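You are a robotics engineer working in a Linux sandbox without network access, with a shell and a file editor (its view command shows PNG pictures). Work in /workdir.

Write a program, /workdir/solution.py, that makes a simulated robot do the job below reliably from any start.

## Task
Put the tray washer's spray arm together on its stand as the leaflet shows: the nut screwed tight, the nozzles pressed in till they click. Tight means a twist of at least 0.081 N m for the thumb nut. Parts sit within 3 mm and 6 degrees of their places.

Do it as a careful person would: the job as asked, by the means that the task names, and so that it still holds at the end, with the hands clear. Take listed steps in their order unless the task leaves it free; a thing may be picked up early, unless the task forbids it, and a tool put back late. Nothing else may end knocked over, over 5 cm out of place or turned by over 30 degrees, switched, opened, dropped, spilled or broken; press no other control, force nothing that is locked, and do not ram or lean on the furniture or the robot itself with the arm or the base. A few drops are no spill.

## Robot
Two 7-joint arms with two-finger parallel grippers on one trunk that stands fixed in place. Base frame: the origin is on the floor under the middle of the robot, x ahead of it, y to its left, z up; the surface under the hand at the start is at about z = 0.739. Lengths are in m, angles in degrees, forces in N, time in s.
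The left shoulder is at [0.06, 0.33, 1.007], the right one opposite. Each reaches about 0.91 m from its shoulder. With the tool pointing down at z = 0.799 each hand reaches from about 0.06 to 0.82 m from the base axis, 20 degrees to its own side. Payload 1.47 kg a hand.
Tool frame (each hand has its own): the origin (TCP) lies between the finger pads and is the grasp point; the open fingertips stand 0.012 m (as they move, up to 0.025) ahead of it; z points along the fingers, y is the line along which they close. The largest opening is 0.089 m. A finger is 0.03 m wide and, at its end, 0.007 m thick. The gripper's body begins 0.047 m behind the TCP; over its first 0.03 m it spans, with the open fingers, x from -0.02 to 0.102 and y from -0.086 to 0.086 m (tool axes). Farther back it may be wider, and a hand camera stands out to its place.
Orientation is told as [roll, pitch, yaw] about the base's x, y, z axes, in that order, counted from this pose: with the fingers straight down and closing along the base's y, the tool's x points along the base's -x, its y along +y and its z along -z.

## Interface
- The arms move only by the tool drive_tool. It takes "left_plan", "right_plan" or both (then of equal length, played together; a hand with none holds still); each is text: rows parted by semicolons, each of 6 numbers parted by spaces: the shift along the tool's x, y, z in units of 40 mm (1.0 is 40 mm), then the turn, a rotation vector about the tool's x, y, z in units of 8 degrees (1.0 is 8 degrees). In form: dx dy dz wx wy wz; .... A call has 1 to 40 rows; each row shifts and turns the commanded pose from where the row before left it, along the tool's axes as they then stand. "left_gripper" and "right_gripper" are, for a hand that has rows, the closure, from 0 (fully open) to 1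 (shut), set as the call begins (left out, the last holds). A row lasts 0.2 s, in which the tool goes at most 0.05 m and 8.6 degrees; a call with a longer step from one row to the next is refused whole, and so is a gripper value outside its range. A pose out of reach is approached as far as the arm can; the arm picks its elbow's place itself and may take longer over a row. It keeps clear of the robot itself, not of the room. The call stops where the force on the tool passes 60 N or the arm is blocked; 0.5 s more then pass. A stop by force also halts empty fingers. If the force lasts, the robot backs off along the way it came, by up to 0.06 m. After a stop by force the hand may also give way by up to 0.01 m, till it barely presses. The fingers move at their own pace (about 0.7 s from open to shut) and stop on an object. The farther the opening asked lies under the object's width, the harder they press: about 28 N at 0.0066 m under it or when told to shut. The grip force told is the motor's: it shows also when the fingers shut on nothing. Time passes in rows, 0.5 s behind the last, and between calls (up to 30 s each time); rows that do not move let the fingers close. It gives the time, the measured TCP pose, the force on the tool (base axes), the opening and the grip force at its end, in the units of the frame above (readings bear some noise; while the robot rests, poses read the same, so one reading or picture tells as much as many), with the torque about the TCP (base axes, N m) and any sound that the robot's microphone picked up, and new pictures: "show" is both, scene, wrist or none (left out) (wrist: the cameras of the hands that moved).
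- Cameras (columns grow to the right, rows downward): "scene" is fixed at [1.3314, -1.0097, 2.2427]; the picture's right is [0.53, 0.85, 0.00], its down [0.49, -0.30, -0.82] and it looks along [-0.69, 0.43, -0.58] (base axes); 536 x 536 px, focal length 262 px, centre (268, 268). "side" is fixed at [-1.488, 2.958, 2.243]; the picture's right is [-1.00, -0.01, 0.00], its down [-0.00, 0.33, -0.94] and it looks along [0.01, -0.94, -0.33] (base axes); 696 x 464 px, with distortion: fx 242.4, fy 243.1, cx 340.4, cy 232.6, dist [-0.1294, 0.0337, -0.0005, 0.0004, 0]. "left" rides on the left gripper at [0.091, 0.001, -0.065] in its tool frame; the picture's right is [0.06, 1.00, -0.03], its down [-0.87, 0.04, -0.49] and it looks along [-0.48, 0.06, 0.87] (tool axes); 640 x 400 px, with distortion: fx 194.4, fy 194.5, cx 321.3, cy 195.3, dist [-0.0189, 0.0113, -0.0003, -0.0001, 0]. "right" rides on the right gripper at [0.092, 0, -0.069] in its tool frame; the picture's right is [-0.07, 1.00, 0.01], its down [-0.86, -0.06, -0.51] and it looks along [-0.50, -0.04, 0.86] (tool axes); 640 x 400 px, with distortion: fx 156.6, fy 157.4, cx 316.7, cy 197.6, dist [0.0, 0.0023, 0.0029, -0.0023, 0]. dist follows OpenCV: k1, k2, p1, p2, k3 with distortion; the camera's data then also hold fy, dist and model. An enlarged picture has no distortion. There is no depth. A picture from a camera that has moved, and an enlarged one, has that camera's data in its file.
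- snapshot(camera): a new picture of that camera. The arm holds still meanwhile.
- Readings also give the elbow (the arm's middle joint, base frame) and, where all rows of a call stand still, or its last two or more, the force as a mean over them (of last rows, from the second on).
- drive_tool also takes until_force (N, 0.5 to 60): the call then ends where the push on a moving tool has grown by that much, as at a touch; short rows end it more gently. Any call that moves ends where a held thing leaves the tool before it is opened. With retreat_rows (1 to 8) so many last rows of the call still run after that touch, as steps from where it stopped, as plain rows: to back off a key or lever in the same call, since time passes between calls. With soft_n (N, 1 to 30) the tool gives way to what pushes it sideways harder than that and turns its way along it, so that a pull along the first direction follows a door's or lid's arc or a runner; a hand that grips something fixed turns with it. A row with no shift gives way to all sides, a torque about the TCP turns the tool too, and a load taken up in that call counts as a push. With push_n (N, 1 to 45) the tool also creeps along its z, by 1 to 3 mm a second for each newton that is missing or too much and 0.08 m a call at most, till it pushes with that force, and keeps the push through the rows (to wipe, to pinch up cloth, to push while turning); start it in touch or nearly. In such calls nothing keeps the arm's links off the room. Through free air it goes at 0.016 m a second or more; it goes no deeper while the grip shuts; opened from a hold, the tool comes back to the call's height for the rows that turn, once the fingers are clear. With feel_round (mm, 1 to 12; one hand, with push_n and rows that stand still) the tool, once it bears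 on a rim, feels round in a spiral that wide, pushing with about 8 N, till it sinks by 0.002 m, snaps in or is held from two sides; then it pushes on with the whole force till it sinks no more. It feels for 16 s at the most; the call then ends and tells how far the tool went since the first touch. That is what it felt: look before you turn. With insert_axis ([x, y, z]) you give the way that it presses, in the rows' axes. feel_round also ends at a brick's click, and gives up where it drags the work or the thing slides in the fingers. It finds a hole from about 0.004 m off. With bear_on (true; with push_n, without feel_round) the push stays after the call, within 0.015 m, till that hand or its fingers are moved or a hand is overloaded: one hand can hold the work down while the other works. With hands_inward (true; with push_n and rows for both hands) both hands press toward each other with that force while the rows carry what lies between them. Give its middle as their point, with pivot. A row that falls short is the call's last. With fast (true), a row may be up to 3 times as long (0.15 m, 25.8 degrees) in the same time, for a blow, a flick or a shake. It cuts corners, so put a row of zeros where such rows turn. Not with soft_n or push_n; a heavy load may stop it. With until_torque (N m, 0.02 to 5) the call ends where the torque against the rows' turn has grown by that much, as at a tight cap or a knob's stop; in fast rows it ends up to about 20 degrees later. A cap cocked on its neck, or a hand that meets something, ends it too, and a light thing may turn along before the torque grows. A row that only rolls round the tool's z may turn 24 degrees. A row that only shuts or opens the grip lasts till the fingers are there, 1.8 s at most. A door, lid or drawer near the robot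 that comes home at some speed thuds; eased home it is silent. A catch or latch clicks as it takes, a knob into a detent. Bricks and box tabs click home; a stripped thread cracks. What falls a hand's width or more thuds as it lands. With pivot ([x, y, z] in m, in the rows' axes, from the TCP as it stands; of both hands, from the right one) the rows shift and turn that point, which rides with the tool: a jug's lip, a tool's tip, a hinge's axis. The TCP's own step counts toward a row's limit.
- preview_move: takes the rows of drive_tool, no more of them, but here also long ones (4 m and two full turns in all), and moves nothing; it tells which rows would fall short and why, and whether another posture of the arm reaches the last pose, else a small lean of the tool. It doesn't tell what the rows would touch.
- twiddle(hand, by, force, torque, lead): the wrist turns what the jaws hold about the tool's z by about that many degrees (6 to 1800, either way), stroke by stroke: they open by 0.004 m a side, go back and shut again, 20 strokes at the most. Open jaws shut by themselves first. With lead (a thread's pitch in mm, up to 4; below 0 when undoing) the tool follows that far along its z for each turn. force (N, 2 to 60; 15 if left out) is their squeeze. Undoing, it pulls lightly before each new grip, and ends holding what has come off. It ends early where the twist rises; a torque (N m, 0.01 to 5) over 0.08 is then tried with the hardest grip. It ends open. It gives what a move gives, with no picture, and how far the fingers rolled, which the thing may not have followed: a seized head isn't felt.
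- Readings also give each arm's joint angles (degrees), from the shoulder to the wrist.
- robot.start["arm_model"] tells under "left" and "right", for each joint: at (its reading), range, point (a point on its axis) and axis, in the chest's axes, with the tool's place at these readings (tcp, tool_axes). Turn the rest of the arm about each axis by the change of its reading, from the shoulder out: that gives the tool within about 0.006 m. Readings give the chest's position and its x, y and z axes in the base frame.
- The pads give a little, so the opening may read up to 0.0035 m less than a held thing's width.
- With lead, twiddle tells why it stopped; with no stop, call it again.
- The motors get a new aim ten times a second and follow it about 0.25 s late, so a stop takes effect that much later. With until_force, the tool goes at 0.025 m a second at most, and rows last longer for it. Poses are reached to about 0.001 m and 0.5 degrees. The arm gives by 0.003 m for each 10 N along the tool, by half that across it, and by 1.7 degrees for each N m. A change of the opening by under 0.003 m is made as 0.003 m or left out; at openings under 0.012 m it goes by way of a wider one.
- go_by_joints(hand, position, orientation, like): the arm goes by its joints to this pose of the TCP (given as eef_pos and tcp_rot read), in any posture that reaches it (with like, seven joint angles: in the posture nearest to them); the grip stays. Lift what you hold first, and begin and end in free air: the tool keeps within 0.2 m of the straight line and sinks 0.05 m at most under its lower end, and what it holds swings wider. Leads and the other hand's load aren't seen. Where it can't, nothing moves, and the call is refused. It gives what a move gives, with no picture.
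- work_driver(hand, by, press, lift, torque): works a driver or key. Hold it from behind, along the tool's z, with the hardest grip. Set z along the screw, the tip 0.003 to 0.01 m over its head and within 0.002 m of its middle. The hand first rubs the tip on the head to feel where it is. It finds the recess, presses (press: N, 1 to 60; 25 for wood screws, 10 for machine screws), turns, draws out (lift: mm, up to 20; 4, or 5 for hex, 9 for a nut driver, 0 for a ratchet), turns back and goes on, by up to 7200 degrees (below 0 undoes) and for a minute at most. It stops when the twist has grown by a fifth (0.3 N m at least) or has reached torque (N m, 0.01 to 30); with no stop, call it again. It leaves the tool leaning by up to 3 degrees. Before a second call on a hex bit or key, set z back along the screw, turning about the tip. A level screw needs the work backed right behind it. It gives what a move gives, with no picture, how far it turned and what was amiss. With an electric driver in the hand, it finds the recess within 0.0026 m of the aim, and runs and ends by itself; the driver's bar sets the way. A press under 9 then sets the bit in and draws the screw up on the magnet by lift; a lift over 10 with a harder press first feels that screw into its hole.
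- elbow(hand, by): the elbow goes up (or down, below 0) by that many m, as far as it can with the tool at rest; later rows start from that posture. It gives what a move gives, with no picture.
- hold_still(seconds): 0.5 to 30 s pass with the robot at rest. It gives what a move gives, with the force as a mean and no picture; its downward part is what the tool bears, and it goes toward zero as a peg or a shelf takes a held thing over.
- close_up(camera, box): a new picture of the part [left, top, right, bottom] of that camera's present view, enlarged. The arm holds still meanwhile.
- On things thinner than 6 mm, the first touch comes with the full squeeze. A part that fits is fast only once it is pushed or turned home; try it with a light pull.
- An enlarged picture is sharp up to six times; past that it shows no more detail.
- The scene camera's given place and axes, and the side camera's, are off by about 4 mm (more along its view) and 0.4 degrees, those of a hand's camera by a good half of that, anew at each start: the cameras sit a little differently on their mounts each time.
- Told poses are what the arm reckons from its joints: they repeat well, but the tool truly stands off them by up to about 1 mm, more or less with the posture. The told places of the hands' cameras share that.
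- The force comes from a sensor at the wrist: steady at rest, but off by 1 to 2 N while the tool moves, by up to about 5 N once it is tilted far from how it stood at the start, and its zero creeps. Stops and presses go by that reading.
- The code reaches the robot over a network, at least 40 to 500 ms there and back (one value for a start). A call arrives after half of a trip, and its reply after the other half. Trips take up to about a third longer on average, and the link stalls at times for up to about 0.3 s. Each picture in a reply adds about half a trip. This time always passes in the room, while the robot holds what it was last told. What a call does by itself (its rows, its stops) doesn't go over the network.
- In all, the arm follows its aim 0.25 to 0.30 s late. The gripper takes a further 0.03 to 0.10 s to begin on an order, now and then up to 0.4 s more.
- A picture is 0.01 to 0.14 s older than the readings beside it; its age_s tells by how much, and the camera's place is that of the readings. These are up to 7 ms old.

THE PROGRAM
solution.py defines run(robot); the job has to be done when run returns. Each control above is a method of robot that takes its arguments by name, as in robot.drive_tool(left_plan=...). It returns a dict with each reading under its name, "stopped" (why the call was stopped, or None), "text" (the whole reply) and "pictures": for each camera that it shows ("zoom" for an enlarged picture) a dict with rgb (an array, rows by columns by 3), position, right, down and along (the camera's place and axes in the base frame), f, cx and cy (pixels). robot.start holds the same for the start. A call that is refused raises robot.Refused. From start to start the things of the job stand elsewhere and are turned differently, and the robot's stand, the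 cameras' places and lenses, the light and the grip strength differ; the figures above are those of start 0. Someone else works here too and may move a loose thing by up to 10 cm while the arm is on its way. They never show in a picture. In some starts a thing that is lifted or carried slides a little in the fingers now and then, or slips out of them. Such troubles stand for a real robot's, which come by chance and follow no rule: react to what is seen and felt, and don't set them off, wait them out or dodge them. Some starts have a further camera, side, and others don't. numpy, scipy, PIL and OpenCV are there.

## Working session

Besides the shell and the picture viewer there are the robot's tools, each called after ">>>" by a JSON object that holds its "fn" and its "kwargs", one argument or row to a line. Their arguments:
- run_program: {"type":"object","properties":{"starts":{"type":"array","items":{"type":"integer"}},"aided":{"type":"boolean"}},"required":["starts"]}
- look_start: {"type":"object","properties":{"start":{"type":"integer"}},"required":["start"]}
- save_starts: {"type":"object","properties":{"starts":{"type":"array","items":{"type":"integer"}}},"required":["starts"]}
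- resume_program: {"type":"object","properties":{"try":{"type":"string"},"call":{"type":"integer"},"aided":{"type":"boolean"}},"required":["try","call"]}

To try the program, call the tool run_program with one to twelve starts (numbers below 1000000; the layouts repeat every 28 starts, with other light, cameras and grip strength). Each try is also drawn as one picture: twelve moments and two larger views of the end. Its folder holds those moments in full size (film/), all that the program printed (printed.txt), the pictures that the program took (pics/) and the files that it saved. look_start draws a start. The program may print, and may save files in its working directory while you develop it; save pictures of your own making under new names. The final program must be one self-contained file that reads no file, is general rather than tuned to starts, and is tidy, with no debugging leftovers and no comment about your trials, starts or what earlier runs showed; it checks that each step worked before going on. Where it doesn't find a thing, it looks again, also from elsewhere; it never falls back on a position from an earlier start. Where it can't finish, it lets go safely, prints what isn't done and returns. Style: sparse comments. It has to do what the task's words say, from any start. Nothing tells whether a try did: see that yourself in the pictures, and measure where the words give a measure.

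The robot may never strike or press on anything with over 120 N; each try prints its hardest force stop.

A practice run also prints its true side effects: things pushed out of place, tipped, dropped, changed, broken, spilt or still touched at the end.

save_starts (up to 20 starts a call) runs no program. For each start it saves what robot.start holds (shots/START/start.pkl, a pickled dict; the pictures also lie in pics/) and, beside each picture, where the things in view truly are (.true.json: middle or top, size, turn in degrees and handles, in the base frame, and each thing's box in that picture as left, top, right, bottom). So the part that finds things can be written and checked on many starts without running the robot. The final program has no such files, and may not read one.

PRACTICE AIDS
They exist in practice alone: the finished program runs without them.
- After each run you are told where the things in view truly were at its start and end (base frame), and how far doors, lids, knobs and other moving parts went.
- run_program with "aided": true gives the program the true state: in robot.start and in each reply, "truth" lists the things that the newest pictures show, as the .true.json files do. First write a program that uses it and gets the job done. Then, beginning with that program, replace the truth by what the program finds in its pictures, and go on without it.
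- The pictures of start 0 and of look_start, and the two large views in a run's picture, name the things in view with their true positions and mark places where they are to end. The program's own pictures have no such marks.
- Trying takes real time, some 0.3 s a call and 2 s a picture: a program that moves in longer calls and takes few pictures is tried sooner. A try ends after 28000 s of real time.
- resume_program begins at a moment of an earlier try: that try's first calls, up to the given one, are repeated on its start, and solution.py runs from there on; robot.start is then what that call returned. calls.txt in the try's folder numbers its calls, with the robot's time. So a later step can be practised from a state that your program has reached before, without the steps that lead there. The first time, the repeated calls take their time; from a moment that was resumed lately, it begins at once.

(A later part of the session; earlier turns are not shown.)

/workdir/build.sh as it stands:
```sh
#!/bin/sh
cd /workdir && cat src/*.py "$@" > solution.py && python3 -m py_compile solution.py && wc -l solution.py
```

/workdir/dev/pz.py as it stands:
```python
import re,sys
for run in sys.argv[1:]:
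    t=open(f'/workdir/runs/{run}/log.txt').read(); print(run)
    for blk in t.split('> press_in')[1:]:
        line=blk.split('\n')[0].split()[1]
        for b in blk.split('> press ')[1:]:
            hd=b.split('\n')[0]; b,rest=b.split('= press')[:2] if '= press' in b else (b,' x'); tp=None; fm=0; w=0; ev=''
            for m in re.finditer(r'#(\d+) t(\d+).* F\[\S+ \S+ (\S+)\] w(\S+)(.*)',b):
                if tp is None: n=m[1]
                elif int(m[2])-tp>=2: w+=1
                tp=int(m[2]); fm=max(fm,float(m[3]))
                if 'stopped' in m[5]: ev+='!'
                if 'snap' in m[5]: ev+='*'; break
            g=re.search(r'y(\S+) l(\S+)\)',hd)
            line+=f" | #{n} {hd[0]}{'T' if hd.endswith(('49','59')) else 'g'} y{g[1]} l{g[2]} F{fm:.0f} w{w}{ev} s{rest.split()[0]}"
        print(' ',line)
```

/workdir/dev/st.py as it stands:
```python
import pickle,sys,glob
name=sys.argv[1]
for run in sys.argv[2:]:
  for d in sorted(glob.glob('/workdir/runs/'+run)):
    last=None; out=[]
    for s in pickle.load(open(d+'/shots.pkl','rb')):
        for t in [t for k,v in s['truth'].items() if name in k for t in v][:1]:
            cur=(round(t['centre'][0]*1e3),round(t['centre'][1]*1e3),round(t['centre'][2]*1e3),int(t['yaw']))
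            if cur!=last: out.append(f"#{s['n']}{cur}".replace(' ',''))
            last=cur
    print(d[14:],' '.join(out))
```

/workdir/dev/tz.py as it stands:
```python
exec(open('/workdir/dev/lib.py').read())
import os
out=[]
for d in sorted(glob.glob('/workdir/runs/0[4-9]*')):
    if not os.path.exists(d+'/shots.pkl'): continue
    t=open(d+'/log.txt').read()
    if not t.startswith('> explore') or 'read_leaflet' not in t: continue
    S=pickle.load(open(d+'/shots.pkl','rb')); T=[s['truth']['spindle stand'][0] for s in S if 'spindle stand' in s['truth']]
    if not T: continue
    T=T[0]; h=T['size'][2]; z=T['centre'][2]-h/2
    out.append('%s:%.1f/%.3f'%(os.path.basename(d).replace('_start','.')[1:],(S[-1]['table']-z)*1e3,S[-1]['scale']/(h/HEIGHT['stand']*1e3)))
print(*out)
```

>>> {"fn": "run_program", "kwargs": {
  "starts": [85,80,92,96,87,100,81,101],
  "aided": true
}}

```text
start 85: the program ran to its end; ended at 84 s after 68 calls; force stops 0; side effects: none; picture: runs/062_start85/film.png
truly, at the start (base frame, m): spindle stand middle [0.679, 0.051, 0.789], turned -88.0 degrees; black bearing ring middle [0.766, -0.118, 0.744], turned -79.0 degrees; yellow bearing ring middle [0.688, 0.319, 0.744], turned -59.0 degrees; spray arm middle [0.469, 0.272, 0.749], turned -106.0 degrees; red nozzle middle [0.52, -0.231, 0.76], turned 129.0 degrees; blue nozzle middle [0.583, -0.314, 0.76], turned -155.0 degrees; blue nozzle middle [0.551, -0.272, 0.76], turned -169.0 degrees; blue nozzle middle [0.565, -0.198, 0.76], turned -172.0 degrees; blue nozzle middle [0.596, -0.239, 0.76], turned -105.0 degrees; red nozzle middle [0.627, -0.28, 0.76], turned 37.0 degrees; thumb nut middle [0.664, 0.199, 0.747], turned -65.0 degrees; nozzle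 holder middle [0.574, -0.256, 0.748], turned -53.0 degrees
truly, at the end (base frame, m): spindle stand middle [0.679, 0.051, 0.789], turned -88.0 degrees; black bearing ring middle [0.766, -0.118, 0.744], turned -79.0 degrees; yellow bearing ring middle [0.688, 0.319, 0.744], turned -59.0 degrees; spray arm middle [0.469, 0.272, 0.749], turned -106.0 degrees; red nozzle middle [0.52, -0.231, 0.76], turned 129.0 degrees; blue nozzle middle [0.583, -0.314, 0.76], turned -155.0 degrees; blue nozzle middle [0.551, -0.272, 0.76], turned -169.0 degrees; blue nozzle middle [0.565, -0.198, 0.76], turned -172.0 degrees; blue nozzle middle [0.596, -0.239, 0.76], turned -105.0 degrees; red nozzle middle [0.627, -0.28, 0.76], turned 37.0 degrees; thumb nut middle [0.664, 0.199, 0.747], turned -65.0 degrees; leaflet middle [0.919, 0.043, 0.878], turned -89.0 degrees; nozzle holder middle [0.574, -0.256, 0.748], turned -53.0 degrees
-0.6/0.997 1.1/0.991 0.8/0.992 1.5/0.991

start 80: the program ran to its end; ended at 98 s after 68 calls; force stops 0; side effects: none; picture: runs/062_start80/film.png
truly, at the start (base frame, m): spindle stand middle [0.569, -0.088, 0.789], turned 111.0 degrees; yellow bearing ring middle [0.587, -0.326, 0.747], turned 114.0 degrees; black bearing ring middle [0.635, -0.304, 0.747], turned 118.0 degrees; spray arm middle [0.852, -0.125, 0.751], turned 63.0 degrees; red nozzle middle [0.66, 0.227, 0.761], turned -35.0 degrees; blue nozzle middle [0.68, 0.119, 0.761], turned 110.0 degrees; blue nozzle middle [0.645, 0.181, 0.761], turned -132.0 degrees; blue nozzle middle [0.709, 0.211, 0.761], turned 133.0 degrees; blue nozzle middle [0.695, 0.165, 0.761], turned -42.0 degrees; red nozzle middle [0.63, 0.134, 0.761], turned -34.0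 degrees; thumb nut middle [0.522, 0.171, 0.749], turned 68.0 degrees; leaflet middle [0.358, -0.023, 0.87], turned 87.0 degrees; descaling basin middle [0.358, 0.414, 0.786], turned 62.0 degrees
truly, at the end (base frame, m): spindle stand middle [0.569, -0.088, 0.789], turned 111.0 degrees; yellow bearing ring middle [0.587, -0.326, 0.747], turned 114.0 degrees; black bearing ring middle [0.635, -0.304, 0.747], turned 118.0 degrees; spray arm middle [0.852, -0.125, 0.751], turned 63.0 degrees; red nozzle middle [0.66, 0.227, 0.761], turned -35.0 degrees; blue nozzle middle [0.68, 0.119, 0.761], turned 110.0 degrees; blue nozzle middle [0.645, 0.181, 0.761], turned -132.0 degrees; blue nozzle middle [0.709, 0.211, 0.761], turned 133.0 degrees; blue nozzle middle [0.695, 0.165, 0.761], turned -42.0 degrees; red nozzle middle [0.63, 0.134, 0.761], turned -34.0 degrees; thumb nut middle [0.522, 0.171, 0.749], turned 68.0 degrees; leaflet middle [0.358, -0.023, 0.87], turned 87.0 degrees; nozzle holder middle [0.67, 0.173, 0.75], turned 72.0 degrees; descaling basin middle [0.358, 0.414, 0.786], turned 62.0 degrees; citric acid box middle [0.353, -0.448, 0.766], turned 64.0 degrees
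1.7/0.995 1.0/0.998 1.8/0.995 1.8/0.995

start 92: the program ran to its end; ended at 94 s after 68 calls; force stops 0; side effects: none; picture: runs/062_start92/film.png
truly, at the start (base frame, m): spindle stand middle [0.642, 0.012, 0.798], turned 91.0 degrees; yellow bearing ring middle [0.594, -0.153, 0.753], turned 108.0 degrees; black bearing ring middle [0.628, -0.383, 0.753], turned 75.0 degrees; spray arm middle [0.845, -0.172, 0.757], turned 102.0 degrees; red nozzle middle [0.704, 0.278, 0.768], turned 59.0 degrees; blue nozzle middle [0.75, 0.247, 0.768], turned -37.0 degrees; blue nozzle middle [0.675, 0.235, 0.768], turned -133.0 degrees; blue nozzle middle [0.693, 0.161, 0.768], turned 59.0 degrees; blue nozzle middle [0.647, 0.192, 0.768], turned 57.0 degrees; red nozzle middle [0.721, 0.204, 0.768], turned -19.0 degrees; thumb nut middle [0.599, 0.24, 0.755], turned 65.0 degrees; leaflet middle [0.417, 0.089, 0.87], turned 79.0 degrees; descaling basin middle [0.409, 0.462, 0.792], turned 134.0 degrees; nozzle holder middle [0.698, 0.219, 0.756], turned 56.0 degrees
truly, at the end (base frame, m): spindle stand middle [0.642, 0.012, 0.798], turned 91.0 degrees; yellow bearing ring middle [0.594, -0.153, 0.753], turned 108.0 degrees; black bearing ring middle [0.628, -0.383, 0.753], turned 75.0 degrees; spray arm middle [0.845, -0.172, 0.757], turned 102.0 degrees; blue nozzle middle [0.675, 0.235, 0.768], turned -133.0 degrees; blue nozzle middle [0.693, 0.161, 0.768], turned 59.0 degrees; blue nozzle middle [0.647, 0.192, 0.768], turned 57.0 degrees; red nozzle middle [0.721, 0.204, 0.768], turned -19.0 degrees; thumb nut middle [0.599, 0.24, 0.755], turned 65.0 degrees; leaflet middle [0.417, 0.089, 0.87], turned 79.0 degrees; nozzle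 holder middle [0.698, 0.219, 0.756], turned 56.0 degrees; citric acid box middle [0.29, -0.413, 0.772], turned 97.0 degrees
0.6/0.993 0.7/0.993 0.7/0.994 0.4/0.994

start 96: the program ran to its end; ended at 91 s after 68 calls; force stops 0; side effects: none; picture: runs/062_start96/film.png
truly, at the start (base frame, m): spindle stand middle [0.6, -0.02, 0.797], turned 83.0 degrees; yellow bearing ring middle [0.652, -0.132, 0.753], turned 80.0 degrees; black bearing ring middle [0.56, -0.29, 0.753], turned 85.0 degrees; spray arm middle [0.823, -0.132, 0.758], turned 84.0 degrees; red nozzle middle [0.593, 0.263, 0.768], turned -123.0 degrees; blue nozzle middle [0.535, 0.309, 0.768], turned -48.0 degrees; blue nozzle middle [0.53, 0.359, 0.768], turned -85.0 degrees; blue nozzle middle [0.584, 0.364, 0.768], turned -111.0 degrees; blue nozzle middle [0.589, 0.313, 0.768], turned -7.0 degrees; red nozzle middle [0.539, 0.258, 0.768], turned -51.0 degrees; thumb nut middle [0.452, 0.226, 0.755], turned 92.0 degrees; leaflet middle [0.395, -0.094, 0.886], turned 94.0 degrees; descaling basin middle [0.303, 0.427, 0.791], turned 44.0 degrees; nozzle holder middle [0.562, 0.311, 0.756], turned 95.0 degrees
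truly, at the end (base frame, m): spindle stand middle [0.6, -0.02, 0.797], turned 83.0 degrees; yellow bearing ring middle [0.652, -0.132, 0.753], turned 80.0 degrees; black bearing ring middle [0.56, -0.29, 0.753], turned 85.0 degrees; spray arm middle [0.823, -0.132, 0.758], turned 84.0 degrees; red nozzle middle [0.593, 0.263, 0.768], turned -123.0 degrees; blue nozzle middle [0.535, 0.309, 0.768], turned -48.0 degrees; blue nozzle middle [0.53, 0.359, 0.768], turned -85.0 degrees; blue nozzle middle [0.584, 0.364, 0.768], turned -111.0 degrees; blue nozzle middle [0.589, 0.313, 0.768], turned -7.0 degrees; red nozzle middle [0.539, 0.258, 0.768], turned -51.0 degrees; thumb nut middle [0.452, 0.226, 0.755], turned 92.0 degrees; leaflet middle [0.395, -0.094, 0.886], turned 94.0 degrees; nozzle holder middle [0.562, 0.311, 0.756], turned 95.0 degrees; descaling basin middle [0.303, 0.427, 0.791], turned 44.0 degrees
1.2/0.994 1.0/0.995 1.3/0.994 1.4/0.994

start 87: the program ran to its end; ended at 89 s after 68 calls; force stops 0; side effects: none; picture: runs/062_start87/film.png
truly, at the start (base frame, m): spindle stand middle [0.717, -0.049, 0.788], turned -69.0 degrees; black bearing ring middle [0.705, 0.153, 0.744], turned -84.0 degrees; yellow bearing ring middle [0.71, -0.235, 0.744], turned -61.0 degrees; spray arm middle [0.483, 0.135, 0.748], turned -89.0 degrees; red nozzle middle [0.588, -0.198, 0.759], turned 164.0 degrees; blue nozzle middle [0.557, -0.264, 0.759], turned 73.0 degrees; blue nozzle middle [0.607, -0.244, 0.759], turned 131.0 degrees; blue nozzle middle [0.569, -0.151, 0.759], turned -171.0 degrees; blue nozzle middle [0.519, -0.171, 0.759], turned 24.0 degrees; red nozzle middle [0.538, -0.218, 0.759], turned 72.0 degrees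; thumb nut middle [0.684, 0.241, 0.746], turned -61.0 degrees; nozzle holder middle [0.563, -0.208, 0.747], turned -68.0 degrees
truly, at the end (base frame, m): spindle stand middle [0.717, -0.049, 0.788], turned -69.0 degrees; black bearing ring middle [0.705, 0.153, 0.744], turned -84.0 degrees; yellow bearing ring middle [0.71, -0.235, 0.744], turned -61.0 degrees; spray arm middle [0.483, 0.135, 0.748], turned -89.0 degrees; red nozzle middle [0.588, -0.198, 0.759], turned 164.0 degrees; blue nozzle middle [0.557, -0.264, 0.759], turned 73.0 degrees; blue nozzle middle [0.607, -0.244, 0.759], turned 131.0 degrees; blue nozzle middle [0.569, -0.151, 0.759], turned -171.0 degrees; blue nozzle middle [0.519, -0.171, 0.759], turned 24.0 degrees; red nozzle middle [0.538, -0.218, 0.759], turned 72.0 degrees; thumb nut middle [0.684, 0.241, 0.746], turned -61.0 degrees; leaflet middle [0.959, -0.15, 0.868], turned -94.0 degrees; nozzle holder middle [0.563, -0.208, 0.747], turned -68.0 degrees
-1.0/0.996 -0.8/0.996 -1.3/0.996 -1.4/0.997

start 100: the program ran to its end; ended at 93 s after 68 calls; force stops 0; side effects: none; picture: runs/062_start100/film.png
truly, at the start (base frame, m): spindle stand middle [0.739, 0.03, 0.786], turned -93.0 degrees; yellow bearing ring middle [0.753, 0.309, 0.742], turned -105.0 degrees; black bearing ring middle [0.699, -0.26, 0.742], turned -118.0 degrees; spray arm middle [0.537, 0.162, 0.746], turned -111.0 degrees; red nozzle middle [0.597, -0.266, 0.757], turned -162.0 degrees; blue nozzle middle [0.598, -0.152, 0.757], turned 179.0 degrees; blue nozzle middle [0.621, -0.222, 0.757], turned -14.0 degrees; blue nozzle middle [0.645, -0.178, 0.757], turned 152.0 degrees; blue nozzle middle [0.55, -0.24, 0.757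], turned 115.0 degrees; red nozzle middle [0.574, -0.196, 0.757], turned -78.0 degrees; thumb nut middle [0.77, 0.238, 0.744], turned -89.0 degrees; nozzle holder middle [0.597, -0.209, 0.745], turned -119.0 degrees
truly, at the end (base frame, m): spindle stand middle [0.739, 0.03, 0.786], turned -93.0 degrees; yellow bearing ring middle [0.753, 0.309, 0.742], turned -105.0 degrees; black bearing ring middle [0.699, -0.26, 0.742], turned -118.0 degrees; spray arm middle [0.537, 0.162, 0.746], turned -111.0 degrees; red nozzle middle [0.597, -0.266, 0.757], turned -162.0 degrees; blue nozzle middle [0.598, -0.152, 0.757], turned 179.0 degrees; blue nozzle middle [0.621, -0.222, 0.757], turned -14.0 degrees; blue nozzle middle [0.645, -0.178, 0.757], turned 152.0 degrees; blue nozzle middle [0.55, -0.24, 0.757], turned 115.0 degrees; red nozzle middle [0.574, -0.196, 0.757], turned -78.0 degrees; thumb nut middle [0.77, 0.238, 0.744], turned -89.0 degrees; leaflet middle [1.009, 0.018, 0.86], turned -100.0 degrees; nozzle holder middle [0.597, -0.209, 0.745], turned -119.0 degrees
-0.9/1.001 -0.1/0.998 -0.5/0.999 0.0/0.997

start 81: the program ran to its end; ended at 93 s after 68 calls; force stops 0; side effects: none; picture: runs/062_start81/film.png
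truly, at the start (base frame, m): spindle stand middle [0.575, -0.001, 0.788], turned 124.0 degrees; yellow bearing ring middle [0.54, -0.403, 0.743], turned 88.0 degrees; black bearing ring middle [0.66, -0.19, 0.743], turned 111.0 degrees; spray arm middle [0.765, -0.256, 0.748], turned 83.0 degrees; red nozzle middle [0.682, 0.234, 0.759], turned -22.0 degrees; blue nozzle middle [0.757, 0.223, 0.759], turned 61.0 degrees; blue nozzle middle [0.653, 0.277, 0.759], turned -177.0 degrees; blue nozzle middle [0.711, 0.192, 0.759], turned -155.0 degrees; blue nozzle middle [0.699, 0.308, 0.759], turned 119.0 degrees; red nozzle middle [0.728, 0.265, 0.759], turned 37.0 degrees; thumb nut middle [0.582, 0.203, 0.746], turned 119.0 degrees; leaflet middle [0.327, 0.036, 0.872], turned 92.0 degrees; citric acid box middle [0.297, -0.492, 0.762], turned 82.0 degrees; descaling basin middle [0.349, 0.504, 0.778], turned 84.0 degrees; nozzle holder middle [0.705, 0.25, 0.747], turned 124.0 degrees
truly, at the end (base frame, m): spindle stand middle [0.575, -0.001, 0.788], turned 124.0 degrees; yellow bearing ring middle [0.54, -0.403, 0.743], turned 88.0 degrees; black bearing ring middle [0.66, -0.19, 0.743], turned 111.0 degrees; spray arm middle [0.765, -0.256, 0.748], turned 83.0 degrees; red nozzle middle [0.682, 0.234, 0.759], turned -22.0 degrees; blue nozzle middle [0.757, 0.223, 0.759], turned 61.0 degrees; blue nozzle middle [0.653, 0.277, 0.759], turned -177.0 degrees; blue nozzle middle [0.711, 0.192, 0.759], turned -155.0 degrees; blue nozzle middle [0.699, 0.308, 0.759], turned 119.0 degrees; red nozzle middle [0.728, 0.265, 0.759], turned 37.0 degrees; thumb nut middle [0.582, 0.203, 0.746], turned 119.0 degrees; leaflet middle [0.327, 0.036, 0.872], turned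 92.0 degrees; nozzle holder middle [0.705, 0.25, 0.747], turned 124.0 degrees; descaling basin middle [0.349, 0.504, 0.778], turned 84.0 degrees
1.2/0.993 0.3/0.997 1.7/0.991 0.8/0.995

start 101: the program ran to its end; ended at 94 s after 68 calls; force stops 0; side effects: none; picture: runs/062_start101/film.png
truly, at the start (base frame, m): spindle stand middle [0.683, 0.024, 0.792], turned 102.0 degrees; yellow bearing ring middle [0.704, -0.18, 0.749], turned 50.0 degrees; black bearing ring middle [0.65, -0.341, 0.749], turned 78.0 degrees; spray arm middle [0.875, -0.198, 0.754], turned 124.0 degrees; red nozzle middle [0.708, 0.271, 0.764], turned 176.0 degrees; blue nozzle middle [0.745, 0.239, 0.764], turned -17.0 degrees; blue nozzle middle [0.637, 0.264, 0.764], turned 64.0 degrees; blue nozzle middle [0.671, 0.303, 0.764], turned -142.0 degrees; blue nozzle middle [0.673, 0.232, 0.764], turned 69.0 degrees; red nozzle middle [0.71, 0.2, 0.764], turned -121.0 degrees; thumb nut middle [0.599, 0.186, 0.752], turned 78.0 degrees; leaflet middle [0.445, -0.016, 0.875], turned 87.0 degrees; descaling basin middle [0.355, 0.478, 0.788], turned 71.0 degrees
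truly, at the end (base frame, m): spindle stand middle [0.683, 0.024, 0.792], turned 102.0 degrees; yellow bearing ring middle [0.704, -0.18, 0.749], turned 50.0 degrees; black bearing ring middle [0.65, -0.341, 0.749], turned 78.0 degrees; spray arm middle [0.875, -0.198, 0.754], turned 124.0 degrees; blue nozzle middle [0.745, 0.239, 0.764], turned -17.0 degrees; blue nozzle middle [0.637, 0.264, 0.764], turned 64.0 degrees; blue nozzle middle [0.671, 0.303, 0.764], turned -142.0 degrees; blue nozzle middle [0.673, 0.232, 0.764], turned 69.0 degrees; red nozzle middle [0.71, 0.2, 0.764], turned -121.0 degrees; thumb nut middle [0.599, 0.186, 0.752], turned 78.0 degrees; leaflet middle [0.445, -0.016, 0.875], turned 87.0 degrees; nozzle holder middle [0.691, 0.251, 0.753], turned 139.0 degrees; citric acid box middle [0.484, -0.547, 0.789], turned 48.0 degrees
-0.7/1.002 -0.3/1.000 -0.3/0.999 -0.2/0.999
```

```bash
cd /workdir && ./build.sh dev/trace.py && rm -rf dev/src_062 && cp -r src dev/src_062
```

```text
2216 solution.py
```

>>> {"fn": "run_program", "kwargs": {
  "starts": [85,196,199,200,202,203,204,206,207,208,212,223],
  "aided": true
}}

```text
start 85: the program ran to its end; ended at 887 s after 709 calls; force stops 0; side effects: none; picture: runs/063_start85/film.png
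truly, at the start (base frame, m): spindle stand middle [0.679, 0.051, 0.789], turned -88.0 degrees; black bearing ring middle [0.766, -0.118, 0.744], turned -79.0 degrees; yellow bearing ring middle [0.688, 0.319, 0.744], turned -59.0 degrees; spray arm middle [0.469, 0.272, 0.749], turned -106.0 degrees; red nozzle middle [0.52, -0.231, 0.76], turned 129.0 degrees; blue nozzle middle [0.583, -0.314, 0.76], turned -155.0 degrees; blue nozzle middle [0.551, -0.272, 0.76], turned -169.0 degrees; blue nozzle middle [0.565, -0.198, 0.76], turned -172.0 degrees; blue nozzle middle [0.596, -0.239, 0.76], turned -105.0 degrees; red nozzle middle [0.627, -0.28, 0.76], turned 37.0 degrees; thumb nut middle [0.664, 0.199, 0.747], turned -65.0 degrees; nozzle holder middle [0.574, -0.256, 0.748], turned -53.0 degrees
truly, at the end (base frame, m): spindle stand middle [0.679, 0.051, 0.789], turned -88.0 degrees; black bearing ring middle [0.679, 0.05, 0.789], turned 162.0 degrees; yellow bearing ring middle [0.679, 0.05, 0.82], turned -126.0 degrees; spray arm middle [0.679, 0.05, 0.805], turned 98.0 degrees; red nozzle middle [0.658, 0.198, 0.817], turned -116.0 degrees; blue nozzle middle [0.665, 0.149, 0.817], turned -150.0 degrees; blue nozzle middle [0.693, -0.048, 0.817], turned 83.0 degrees; blue nozzle middle [0.686, 0.001, 0.817], turned 174.0 degrees; blue nozzle middle [0.672, 0.099, 0.818], turned 20.0 degrees; red nozzle middle [0.7, -0.097, 0.817], turned -67.0 degrees; thumb nut middle [0.679, 0.051, 0.834], turned 172.0 degrees
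#541 a red nozzle did not click
The spray arm is assembled.

start 196: the program ran to its end; ended at 788 s after 512 calls; force stops 0; side effects: none; picture: runs/063_start196/film.png
truly, at the start (base frame, m): spindle stand middle [0.709, 0.075, 0.787], turned -90.0 degrees; black bearing ring middle [0.878, 0.375, 0.744], turned -89.0 degrees; yellow bearing ring middle [0.766, 0.298, 0.744], turned -95.0 degrees; spray arm middle [0.523, 0.222, 0.749], turned -81.0 degrees; red nozzle middle [0.557, -0.27, 0.759], turned 68.0 degrees; blue nozzle middle [0.545, -0.172, 0.759], turned 56.0 degrees; blue nozzle middle [0.604, -0.215, 0.759], turned 38.0 degrees; blue nozzle middle [0.598, -0.166, 0.759], turned 164.0 degrees; blue nozzle middle [0.551, -0.221, 0.759], turned -100.0 degrees; red nozzle middle [0.61, -0.263, 0.759], turned -74.0 degrees; thumb nut middle [0.75, -0.086, 0.747], turned -99.0 degrees; nozzle holder middle [0.578, -0.218, 0.748], turned -83.0 degrees
truly, at the end (base frame, m): spindle stand middle [0.709, 0.075, 0.787], turned -90.0 degrees; black bearing ring middle [0.709, 0.075, 0.787], turned -60.0 degrees; yellow bearing ring middle [0.709, 0.075, 0.816], turned -113.0 degrees; spray arm middle [0.71, 0.075, 0.802], turned 140.0 degrees; red nozzle middle [0.602, 0.167, 0.814], turned 178.0 degrees; blue nozzle middle [0.746, 0.045, 0.814], turned 94.0 degrees; blue nozzle middle [0.638, 0.136, 0.814], turned 11.0 degrees; blue nozzle middle [0.674, 0.106, 0.814], turned -163.0 degrees; blue nozzle middle [0.782, 0.014, 0.814], turned -49.0 degrees; red nozzle middle [0.818, -0.016, 0.814], turned 21.0 degrees; thumb nut middle [0.709, 0.075, 0.83], turned -99.0 degrees
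The spray arm is assembled.

start 199: the program ran to its end; ended at 788 s after 655 calls; force stops 0; side effects: none; picture: runs/063_start199/film.png
truly, at the start (base frame, m): spindle stand middle [0.717, -0.049, 0.788], turned -69.0 degrees; black bearing ring middle [0.705, 0.153, 0.744], turned -84.0 degrees; yellow bearing ring middle [0.71, -0.235, 0.744], turned -61.0 degrees; spray arm middle [0.483, 0.135, 0.748], turned -89.0 degrees; red nozzle middle [0.588, -0.198, 0.759], turned 164.0 degrees; blue nozzle middle [0.557, -0.264, 0.759], turned 73.0 degrees; blue nozzle middle [0.607, -0.244, 0.759], turned 131.0 degrees; blue nozzle middle [0.569, -0.151, 0.759], turned -171.0 degrees; blue nozzle middle [0.519, -0.171, 0.759], turned 24.0 degrees; red nozzle middle [0.538, -0.218, 0.759], turned 72.0 degrees; thumb nut middle [0.684, 0.241, 0.746], turned -61.0 degrees; nozzle holder middle [0.563, -0.208, 0.747], turned -68.0 degrees
truly, at the end (base frame, m): spindle stand middle [0.647, -0.023, 0.788], turned -70.0 degrees; black bearing ring middle [0.647, -0.023, 0.787], turned -102.0 degrees; yellow bearing ring middle [0.647, -0.023, 0.817], turned -47.0 degrees; spray arm middle [0.647, -0.023, 0.802], turned -52.0 degrees; red nozzle middle [0.737, -0.137, 0.815], turned -127.0 degrees; blue nozzle middle [0.588, 0.052, 0.815], turned 93.0 degrees; blue nozzle middle [0.707, -0.099, 0.815], turned 140.0 degrees; blue nozzle middle [0.677, -0.061, 0.815], turned -145.0 degrees; blue nozzle middle [0.618, 0.014, 0.815], turned 20.0 degrees; red nozzle middle [0.558, 0.09, 0.814], turned 95.0 degrees; thumb nut middle [0.647, -0.023, 0.831], turned 36.0 degrees
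The spray arm is assembled.

start 200: the program ran to its end; ended at 1003 s after 755 calls; force stops 0; side effects: none; picture: runs/063_start200/film.png
truly, at the start (base frame, m): spindle stand middle [0.652, 0.0, 0.796], turned 81.0 degrees; yellow bearing ring middle [0.652, -0.304, 0.753], turned 35.0 degrees; black bearing ring middle [0.558, -0.26, 0.753], turned 81.0 degrees; spray arm middle [0.794, -0.283, 0.758], turned 84.0 degrees; red nozzle middle [0.678, 0.218, 0.768], turned 4.0 degrees; blue nozzle middle [0.744, 0.25, 0.768], turned 114.0 degrees; blue nozzle middle [0.693, 0.266, 0.768], turned 19.0 degrees; blue nozzle middle [0.664, 0.171, 0.768], turned 126.0 degrees; blue nozzle middle [0.73, 0.203, 0.768], turned -21.0 degrees; red nozzle middle [0.715, 0.155, 0.768], turned -90.0 degrees; thumb nut middle [0.566, 0.128, 0.755], turned 98.0 degrees; leaflet middle [0.405, 0.083, 0.883], turned 84.0 degrees; descaling basin middle [0.522, 0.48, 0.79], turned 82.0 degrees; nozzle holder middle [0.704, 0.211, 0.756], turned 73.0 degrees
truly, at the end (base frame, m): spindle stand middle [0.653, 0.0, 0.796], turned 78.0 degrees; yellow bearing ring middle [0.653, 0.0, 0.796], turned 62.0 degrees; black bearing ring middle [0.653, 0.0, 0.826], turned 167.0 degrees; spray arm middle [0.653, 0.0, 0.811], turned 109.0 degrees; red nozzle middle [0.607, 0.136, 0.823], turned 82.0 degrees; blue nozzle middle [0.683, -0.091, 0.823], turned -136.0 degrees; blue nozzle middle [0.622, 0.09, 0.823], turned 34.0 degrees; blue nozzle middle [0.668, -0.045, 0.823], turned 160.0 degrees; blue nozzle middle [0.637, 0.045, 0.823], turned 8.0 degrees; red nozzle middle [0.698, -0.136, 0.823], turned -70.0 degrees; thumb nut middle [0.653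, 0.0, 0.839], turned -99.0 degrees; descaling basin middle [0.522, 0.48, 0.79], turned 82.0 degrees; citric acid box middle [0.345, -0.497, 0.772], turned 119.0 degrees
#84 the bar could not be drawn nearer
#511 a blue nozzle did not click
The spray arm is assembled.

start 202: the program ran to its end; ended at 718 s after 440 calls; force stops 0; side effects: none; picture: runs/063_start202/film.png
truly, at the start (base frame, m): spindle stand middle [0.572, -0.068, 0.792], turned 88.0 degrees; yellow bearing ring middle [0.68, -0.165, 0.748], turned -139.0 degrees; black bearing ring middle [0.501, -0.302, 0.748], turned 75.0 degrees; spray arm middle [0.874, -0.127, 0.753], turned 103.0 degrees; red nozzle middle [0.609, 0.128, 0.763], turned 88.0 degrees; blue nozzle middle [0.665, 0.177, 0.763], turned 137.0 degrees; blue nozzle middle [0.662, 0.076, 0.763], turned 37.0 degrees; blue nozzle middle [0.607, 0.078, 0.763], turned 133.0 degrees; blue nozzle middle [0.663, 0.126, 0.763], turned -50.0 degrees; red nozzle middle [0.611, 0.179, 0.763], turned -137.0 degrees; thumb nut middle [0.503, 0.205, 0.75], turned 99.0 degrees; leaflet middle [0.391, -0.077, 0.872], turned 96.0 degrees; nozzle holder middle [0.636, 0.127, 0.751], turned 88.0 degrees; descaling basin middle [0.369, 0.421, 0.784], turned 131.0 degrees
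truly, at the end (base frame, m): spindle stand middle [0.572, -0.068, 0.792], turned 87.0 degrees; yellow bearing ring middle [0.573, -0.069, 0.792], turned -123.0 degrees; black bearing ring middle [0.572, -0.069, 0.822], turned 94.0 degrees; spray arm middle [0.572, -0.069, 0.807], turned 114.0 degrees; red nozzle middle [0.631, -0.202, 0.82], turned 112.0 degrees; blue nozzle middle [0.532, 0.02, 0.82], turned 99.0 degrees; blue nozzle middle [0.552, -0.024, 0.82], turned -1.0 degrees; blue nozzle middle [0.612, -0.157, 0.82], turned -171.0 degrees; blue nozzle middle [0.592, -0.113, 0.82], turned -24.0 degrees; red nozzle middle [0.513, 0.064, 0.82], turned -174.0 degrees; thumb nut middle [0.572, -0.068, 0.836], turned 145.0 degrees; descaling basin middle [0.369, 0.421, 0.784], turned 131.0 degrees; citric acid box middle [0.314, -0.521, 0.768], turned 80.0 degrees
The spray arm is assembled.

start 203: the program ran to its end; ended at 815 s after 656 calls; force stops 0; side effects: none; picture: runs/063_start203/film.png
truly, at the start (base frame, m): spindle stand middle [0.588, -0.028, 0.783], turned 127.0 degrees; yellow bearing ring middle [0.677, -0.267, 0.739], turned 55.0 degrees; black bearing ring middle [0.604, -0.312, 0.739], turned 82.0 degrees; spray arm middle [0.855, -0.169, 0.744], turned 57.0 degrees; red nozzle middle [0.688, 0.173, 0.754], turned 16.0 degrees; blue nozzle middle [0.658, 0.242, 0.754], turned -135.0 degrees; blue nozzle middle [0.679, 0.288, 0.754], turned -26.0 degrees; blue nozzle middle [0.638, 0.196, 0.754], turned -141.0 degrees; blue nozzle middle [0.708, 0.22, 0.754], turned -120.0 degrees; red nozzle middle [0.729, 0.266, 0.754], turned -62.0 degrees; thumb nut middle [0.55, 0.23, 0.741], turned 102.0 degrees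; descaling basin middle [0.31, 0.479, 0.778], turned 121.0 degrees; leaflet middle [0.337, 0.002, 0.863], turned 89.0 degrees; citric acid box middle [0.363, -0.439, 0.759], turned 79.0 degrees
truly, at the end (base frame, m): spindle stand middle [0.588, -0.028, 0.783], turned 126.0 degrees; yellow bearing ring middle [0.588, -0.028, 0.783], turned 86.0 degrees; black bearing ring middle [0.588, -0.028, 0.813], turned 111.0 degrees; spray arm middle [0.587, -0.028, 0.798], turned 103.0 degrees; red nozzle middle [0.619, -0.171, 0.81], turned 29.0 degrees; blue nozzle middle [0.609, -0.123, 0.81], turned -121.0 degrees; blue nozzle middle [0.598, -0.076, 0.81], turned -158.0 degrees; blue nozzle middle [0.566, 0.066, 0.81], turned 155.0 degrees; blue nozzle middle [0.577, 0.019, 0.81], turned -98.0 degrees; red nozzle middle [0.555, 0.114, 0.81], turned -170.0 degrees; thumb nut middle [0.588, -0.028, 0.827], turned 122.0 degrees; citric acid box middle [0.363, -0.439, 0.759], turned 79.0 degrees; descaling basin middle [0.31, 0.479, 0.778], turned 121.0 degrees
The spray arm is assembled.

start 204: the program ran to its end; ended at 656 s after 515 calls; force stops 0; side effects: none; picture: runs/063_start204/film.png
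truly, at the start (base frame, m): spindle stand middle [0.642, 0.012, 0.798], turned 91.0 degrees; yellow bearing ring middle [0.594, -0.153, 0.753], turned 108.0 degrees; black bearing ring middle [0.628, -0.383, 0.753], turned 75.0 degrees; spray arm middle [0.845, -0.172, 0.757], turned 102.0 degrees; red nozzle middle [0.704, 0.278, 0.768], turned 59.0 degrees; blue nozzle middle [0.75, 0.247, 0.768], turned -37.0 degrees; blue nozzle middle [0.675, 0.235, 0.768], turned -133.0 degrees; blue nozzle middle [0.693, 0.161, 0.768], turned 59.0 degrees; blue nozzle middle [0.647, 0.192, 0.768], turned 57.0 degrees; red nozzle middle [0.721, 0.204, 0.768], turned -19.0 degrees; thumb nut middle [0.599, 0.24, 0.755], turned 65.0 degrees; leaflet middle [0.417, 0.089, 0.87], turned 79.0 degrees; citric acid box middle [0.29, -0.413, 0.772], turned 97.0 degrees; descaling basin middle [0.409, 0.462, 0.792], turned 134.0 degrees
truly, at the end (base frame, m): spindle stand middle [0.642, 0.012, 0.798], turned 91.0 degrees; yellow bearing ring middle [0.641, 0.012, 0.797], turned 121.0 degrees; black bearing ring middle [0.642, 0.012, 0.828], turned 101.0 degrees; spray arm middle [0.642, 0.012, 0.813], turned 37.0 degrees; red nozzle middle [0.76, 0.101, 0.826], turned 5.0 degrees; blue nozzle middle [0.721, 0.071, 0.826], turned -76.0 degrees; blue nozzle middle [0.602, -0.018, 0.826], turned -123.0 degrees; blue nozzle middle [0.563, -0.048, 0.826], turned 52.0 degrees; blue nozzle middle [0.681, 0.041, 0.826], turned -27.0 degrees; red nozzle middle [0.523, -0.078, 0.826], turned -42.0 degrees; thumb nut middle [0.642, 0.012, 0.842], turned 161.0 degrees; descaling basin middle [0.409, 0.462, 0.792], turned 134.0 degrees; citric acid box middle [0.29, -0.413, 0.772],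 turned 97.0 degrees
The spray arm is assembled.

start 206: the program ran to its end; ended at 853 s after 660 calls; force stops 0; side effects: none; picture: runs/063_start206/film.png
truly, at the start (base frame, m): spindle stand middle [0.629, -0.024, 0.785], turned 76.0 degrees; yellow bearing ring middle [0.673, -0.18, 0.743], turned 94.0 degrees; black bearing ring middle [0.639, -0.285, 0.743], turned 79.0 degrees; spray arm middle [0.825, -0.151, 0.747], turned 86.0 degrees; red nozzle middle [0.702, 0.174, 0.757], turned -174.0 degrees; blue nozzle middle [0.753, 0.224, 0.757], turned -126.0 degrees; blue nozzle middle [0.701, 0.223, 0.757], turned 92.0 degrees; blue nozzle middle [0.704, 0.126, 0.757], turned 27.0 degrees; blue nozzle middle [0.754, 0.176, 0.757], turned -55.0 degrees; red nozzle middle [0.756, 0.127, 0.757], turned 63.0 degrees; thumb nut middle [0.566, 0.1, 0.745], turned 116.0 degrees; leaflet middle [0.429, -0.118, 0.868], turned 93.0 degrees; descaling basin middle [0.337, 0.392, 0.779], turned 129.0 degrees; citric acid box middle [0.382, -0.435, 0.801], turned 46.0 degrees
truly, at the end (base frame, m): spindle stand middle [0.629, -0.025, 0.785], turned 76.0 degrees; yellow bearing ring middle [0.629, -0.025, 0.785], turned 110.0 degrees; black bearing ring middle [0.629, -0.025, 0.814], turned 104.0 degrees; spray arm middle [0.629, -0.024, 0.799], turned 90.0 degrees; red nozzle middle [0.629, 0.116, 0.811], turned -101.0 degrees; blue nozzle middle [0.629, 0.022, 0.811], turned -143.0 degrees; blue nozzle middle [0.629, -0.071, 0.811], turned 94.0 degrees; blue nozzle middle [0.629, 0.069, 0.811], turned -66.0 degrees; blue nozzle middle [0.629, -0.118, 0.811], turned -54.0 degrees; red nozzle middle [0.629, -0.165, 0.811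], turned 64.0 degrees; thumb nut middle [0.629, -0.025, 0.827], turned 169.0 degrees; citric acid box middle [0.382, -0.435, 0.801], turned 46.0 degrees; descaling basin middle [0.337, 0.392, 0.779], turned 129.0 degrees
The spray arm is assembled.

start 207: the program ran to its end; ended at 932 s after 636 calls; force stops 0; side effects: none; picture: runs/063_start207/film.png
truly, at the start (base frame, m): spindle stand middle [0.618, -0.047, 0.795], turned 91.0 degrees; yellow bearing ring middle [0.596, -0.472, 0.753], turned 104.0 degrees; black bearing ring middle [0.644, -0.233, 0.753], turned 50.0 degrees; spray arm middle [0.739, -0.311, 0.757], turned 92.0 degrees; red nozzle middle [0.679, 0.149, 0.767], turned -85.0 degrees; blue nozzle middle [0.728, 0.134, 0.767], turned -9.0 degrees; blue nozzle middle [0.706, 0.241, 0.767], turned 74.0 degrees; blue nozzle middle [0.692, 0.195, 0.767], turned -115.0 degrees; blue nozzle middle [0.742, 0.18, 0.767], turned -179.0 degrees; red nozzle middle [0.755, 0.226, 0.767], turned 74.0 degrees; thumb nut middle [0.556, 0.126, 0.755], turned 50.0 degrees; leaflet middle [0.408, -0.038, 0.873], turned 89.0 degrees; descaling basin middle [0.42, 0.371, 0.789], turned 68.0 degrees; nozzle holder middle [0.717, 0.187, 0.756], turned 74.0 degrees
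truly, at the end (base frame, m): spindle stand middle [0.618, -0.047, 0.795], turned 91.0 degrees; yellow bearing ring middle [0.618, -0.047, 0.794], turned 154.0 degrees; black bearing ring middle [0.618, -0.047, 0.823], turned 71.0 degrees; spray arm middle [0.618, -0.047, 0.809], turned -117.0 degrees; red nozzle middle [0.554, -0.17, 0.821], turned -112.0 degrees; blue nozzle middle [0.66, 0.035, 0.821], turned -23.0 degrees; blue nozzle middle [0.639, -0.006, 0.821], turned 133.0 degrees; blue nozzle middle [0.596, -0.088, 0.821], turned -127.0 degrees; blue nozzle middle [0.575, -0.129, 0.821], turned 171.0 degrees; red nozzle middle [0.682, 0.076, 0.82], turned -30.0 degrees; thumb nut middle [0.618, -0.047, 0.836], turned -25.0 degrees; citric acid box middle [0.345, -0.588, 0.772], turned 56.0 degrees; descaling basin middle [0.42, 0.371, 0.789], turned 68.0 degrees
The spray arm is assembled.

start 208: the simulator could not run this start; take another

start 212: the program ran to its end; ended at 780 s after 609 calls; force stops 0; side effects: none; picture: runs/063_start212/film.png
truly, at the start (base frame, m): spindle stand middle [0.739, 0.03, 0.786], turned -93.0 degrees; yellow bearing ring middle [0.753, 0.309, 0.742], turned -105.0 degrees; black bearing ring middle [0.699, -0.26, 0.742], turned -118.0 degrees; spray arm middle [0.537, 0.162, 0.746], turned -111.0 degrees; red nozzle middle [0.597, -0.266, 0.757], turned -162.0 degrees; blue nozzle middle [0.598, -0.152, 0.757], turned 179.0 degrees; blue nozzle middle [0.621, -0.222, 0.757], turned -14.0 degrees; blue nozzle middle [0.645, -0.178, 0.757], turned 152.0 degrees; blue nozzle middle [0.55, -0.24, 0.757], turned 115.0 degrees; red nozzle middle [0.574, -0.196, 0.757],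 turned -78.0 degrees; thumb nut middle [0.77, 0.238, 0.744], turned -89.0 degrees; nozzle holder middle [0.597, -0.209, 0.745], turned -119.0 degrees
truly, at the end (base frame, m): spindle stand middle [0.739, 0.032, 0.786], turned -96.0 degrees; yellow bearing ring middle [0.739, 0.031, 0.785], turned -66.0 degrees; black bearing ring middle [0.739, 0.031, 0.815], turned -106.0 degrees; spray arm middle [0.739, 0.032, 0.8], turned -65.0 degrees; red nozzle middle [0.801, -0.099, 0.813], turned 147.0 degrees; blue nozzle middle [0.76, -0.012, 0.813], turned -107.0 degrees; blue nozzle middle [0.781, -0.056, 0.813], turned 118.0 degrees; blue nozzle middle [0.719, 0.075, 0.813], turned 108.0 degrees; thumb nut middle [0.739, 0.032, 0.829], turned -132.0 degrees
The spray arm is assembled.

start 223: the program ran to its end; ended at 793 s after 655 calls; force stops 0; side effects: none; picture: runs/063_start223/film.png
truly, at the start (base frame, m): spindle stand middle [0.687, -0.005, 0.797], turned -83.0 degrees; black bearing ring middle [0.792, 0.299, 0.753], turned -119.0 degrees; yellow bearing ring middle [0.731, 0.197, 0.753], turned -126.0 degrees; spray arm middle [0.614, 0.309, 0.758], turned -94.0 degrees; red nozzle middle [0.643, -0.2, 0.768], turned 174.0 degrees; blue nozzle middle [0.552, -0.131, 0.768], turned 171.0 degrees; blue nozzle middle [0.622, -0.154, 0.768], turned -26.0 degrees; blue nozzle middle [0.601, -0.108, 0.768], turned 88.0 degrees; blue nozzle middle [0.573, -0.176, 0.768], turned 64.0 degrees; red nozzle middle [0.594, -0.222, 0.768], turned 170.0 degrees; thumb nut middle [0.76, -0.182, 0.756], turned -109.0 degrees; nozzle holder middle [0.597, -0.165, 0.757], turned -66.0 degrees
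truly, at the end (base frame, m): spindle stand middle [0.687, -0.005, 0.797], turned -83.0 degrees; black bearing ring middle [0.687, -0.006, 0.796], turned -149.0 degrees; yellow bearing ring middle [0.687, -0.006, 0.826], turned -61.0 degrees; spray arm middle [0.687, -0.006, 0.812], turned 110.0 degrees; red nozzle middle [0.736, -0.142, 0.824], turned 107.0 degrees; blue nozzle middle [0.67, 0.039, 0.824], turned -83.0 degrees; blue nozzle middle [0.72, -0.097, 0.824], turned -20.0 degrees; blue nozzle middle [0.654, 0.084, 0.824], turned 64.0 degrees; blue nozzle middle [0.703, -0.052, 0.824], turned 57.0 degrees; red nozzle middle [0.638, 0.129, 0.825], turned 130.0 degrees; thumb nut middle [0.687, -0.005, 0.84], turned 97.0 degrees
The spray arm is assembled.
```

```bash
cd /workdir && python3 dev/st.py stand '063_start199' | head -20 | cut -c1-400; python3 dev/pz.py 063_start85 063_start200 063_start212; python3 dev/tz.py | tr ' ' '\n' | grep '^63' | xargs
```

```text
063_start199 #8(717,-49,788,-69) #44(647,-23,788,-70)
063_start85
  -47.7 | #230 lg y130 l-10 F20 w1 s0.0112 | #258 lg y145 l-10 F19 w3* s0.0129
  47.7 | #298 rg y-80 l-10 F17 w0* s0.0122
  -95.4 | #335 rg y-140 l-10 F20 w1 s0.00927 | #364 rg y-140 l-20 F21 w1* s0.0113
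  95.4 | #406 rg y-81 l-10 F22 w1 s0.00869 | #437 lg y159 l0 F22 w2* s0.0119
  -143 | #476 rg y160 l-20 F20 w1 s0.00811 | #511 rg y-170 l-20 F20 w7 s0.00882
  -143 | #585 rg y-157 l0 F20 w4* s0.0113
  143 | #633 lg y-97 l-10 F19 w2 s0.0104 | #666 lg y-82 l0 F20 w1* s0.0124
063_start200
  -47.7 | #263 lg y-142 l0 F21 w1 s0.00841 | #290 lg y-142 l0 F21 w2* s0.0114
  47.7 | #328 lg y-145 l-0 F20 w1 s0.00857 | #354 lg y-145 l0 F21 w3* s0.0117
  -95.4 | #391 lg y-141 l0 F21 w2 s0.00875 | #418 lg y-141 l0 F19 w2* s0.0115
  95.4 | #456 lg y-158 l-10 F21 w1 s0.00883 | #485 lg y157 l-10 F21 w7 s0.00917
  95.4 | #542 lg y73 l0 F22 w2* s0.0118
  -143 | #590 lg y139 l-20 F20 w2 s0.00927 | #629 rg y-161 l0 F20 w3* s0.0123
  143 | #674 lg y-71 l0 F21 w1 s0.00979 | #708 lg y-71 l0 F22 w3* s0.0119
063_start212
  -47.7 | #256 lg y148 l-20 F20 w2 s0.00868 | #286 rg y-152 l-20 F20 w1* s0.0097
  47.7 | #323 lg y114 l-10 F20 w1 s0.00928 | #350 lg y114 l0 F19 w1* s0.0102
  -95.4 | #385 rg y-139 l-20 F13 w0* s0.00993
  95.4 | #421 rg y-156 l-20 F21 w1 s0.00669 | #453 lg y160 l0 F20 w2* s0.011
  -143 | #491 rg y-154 l-20 F19 w1* s0.0107
  143 | #531 lg y115 l-10 F19 w1 s0.00902 | #565 lg y115 l0 F21 w1* s0.0105
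63.196:-0.1/0.998 63.199:-0.5/0.997 63.200:-0.5/0.999 63.202:-0.3/0.994 63.203:0.5/0.992 63.204:-0.3/0.995 63.206:1.2/0.991 63.207:-0.2/0.994 63.212:-2.4/1.004 63.223:1.3/0.991 63.85:-0.5/0.996
```

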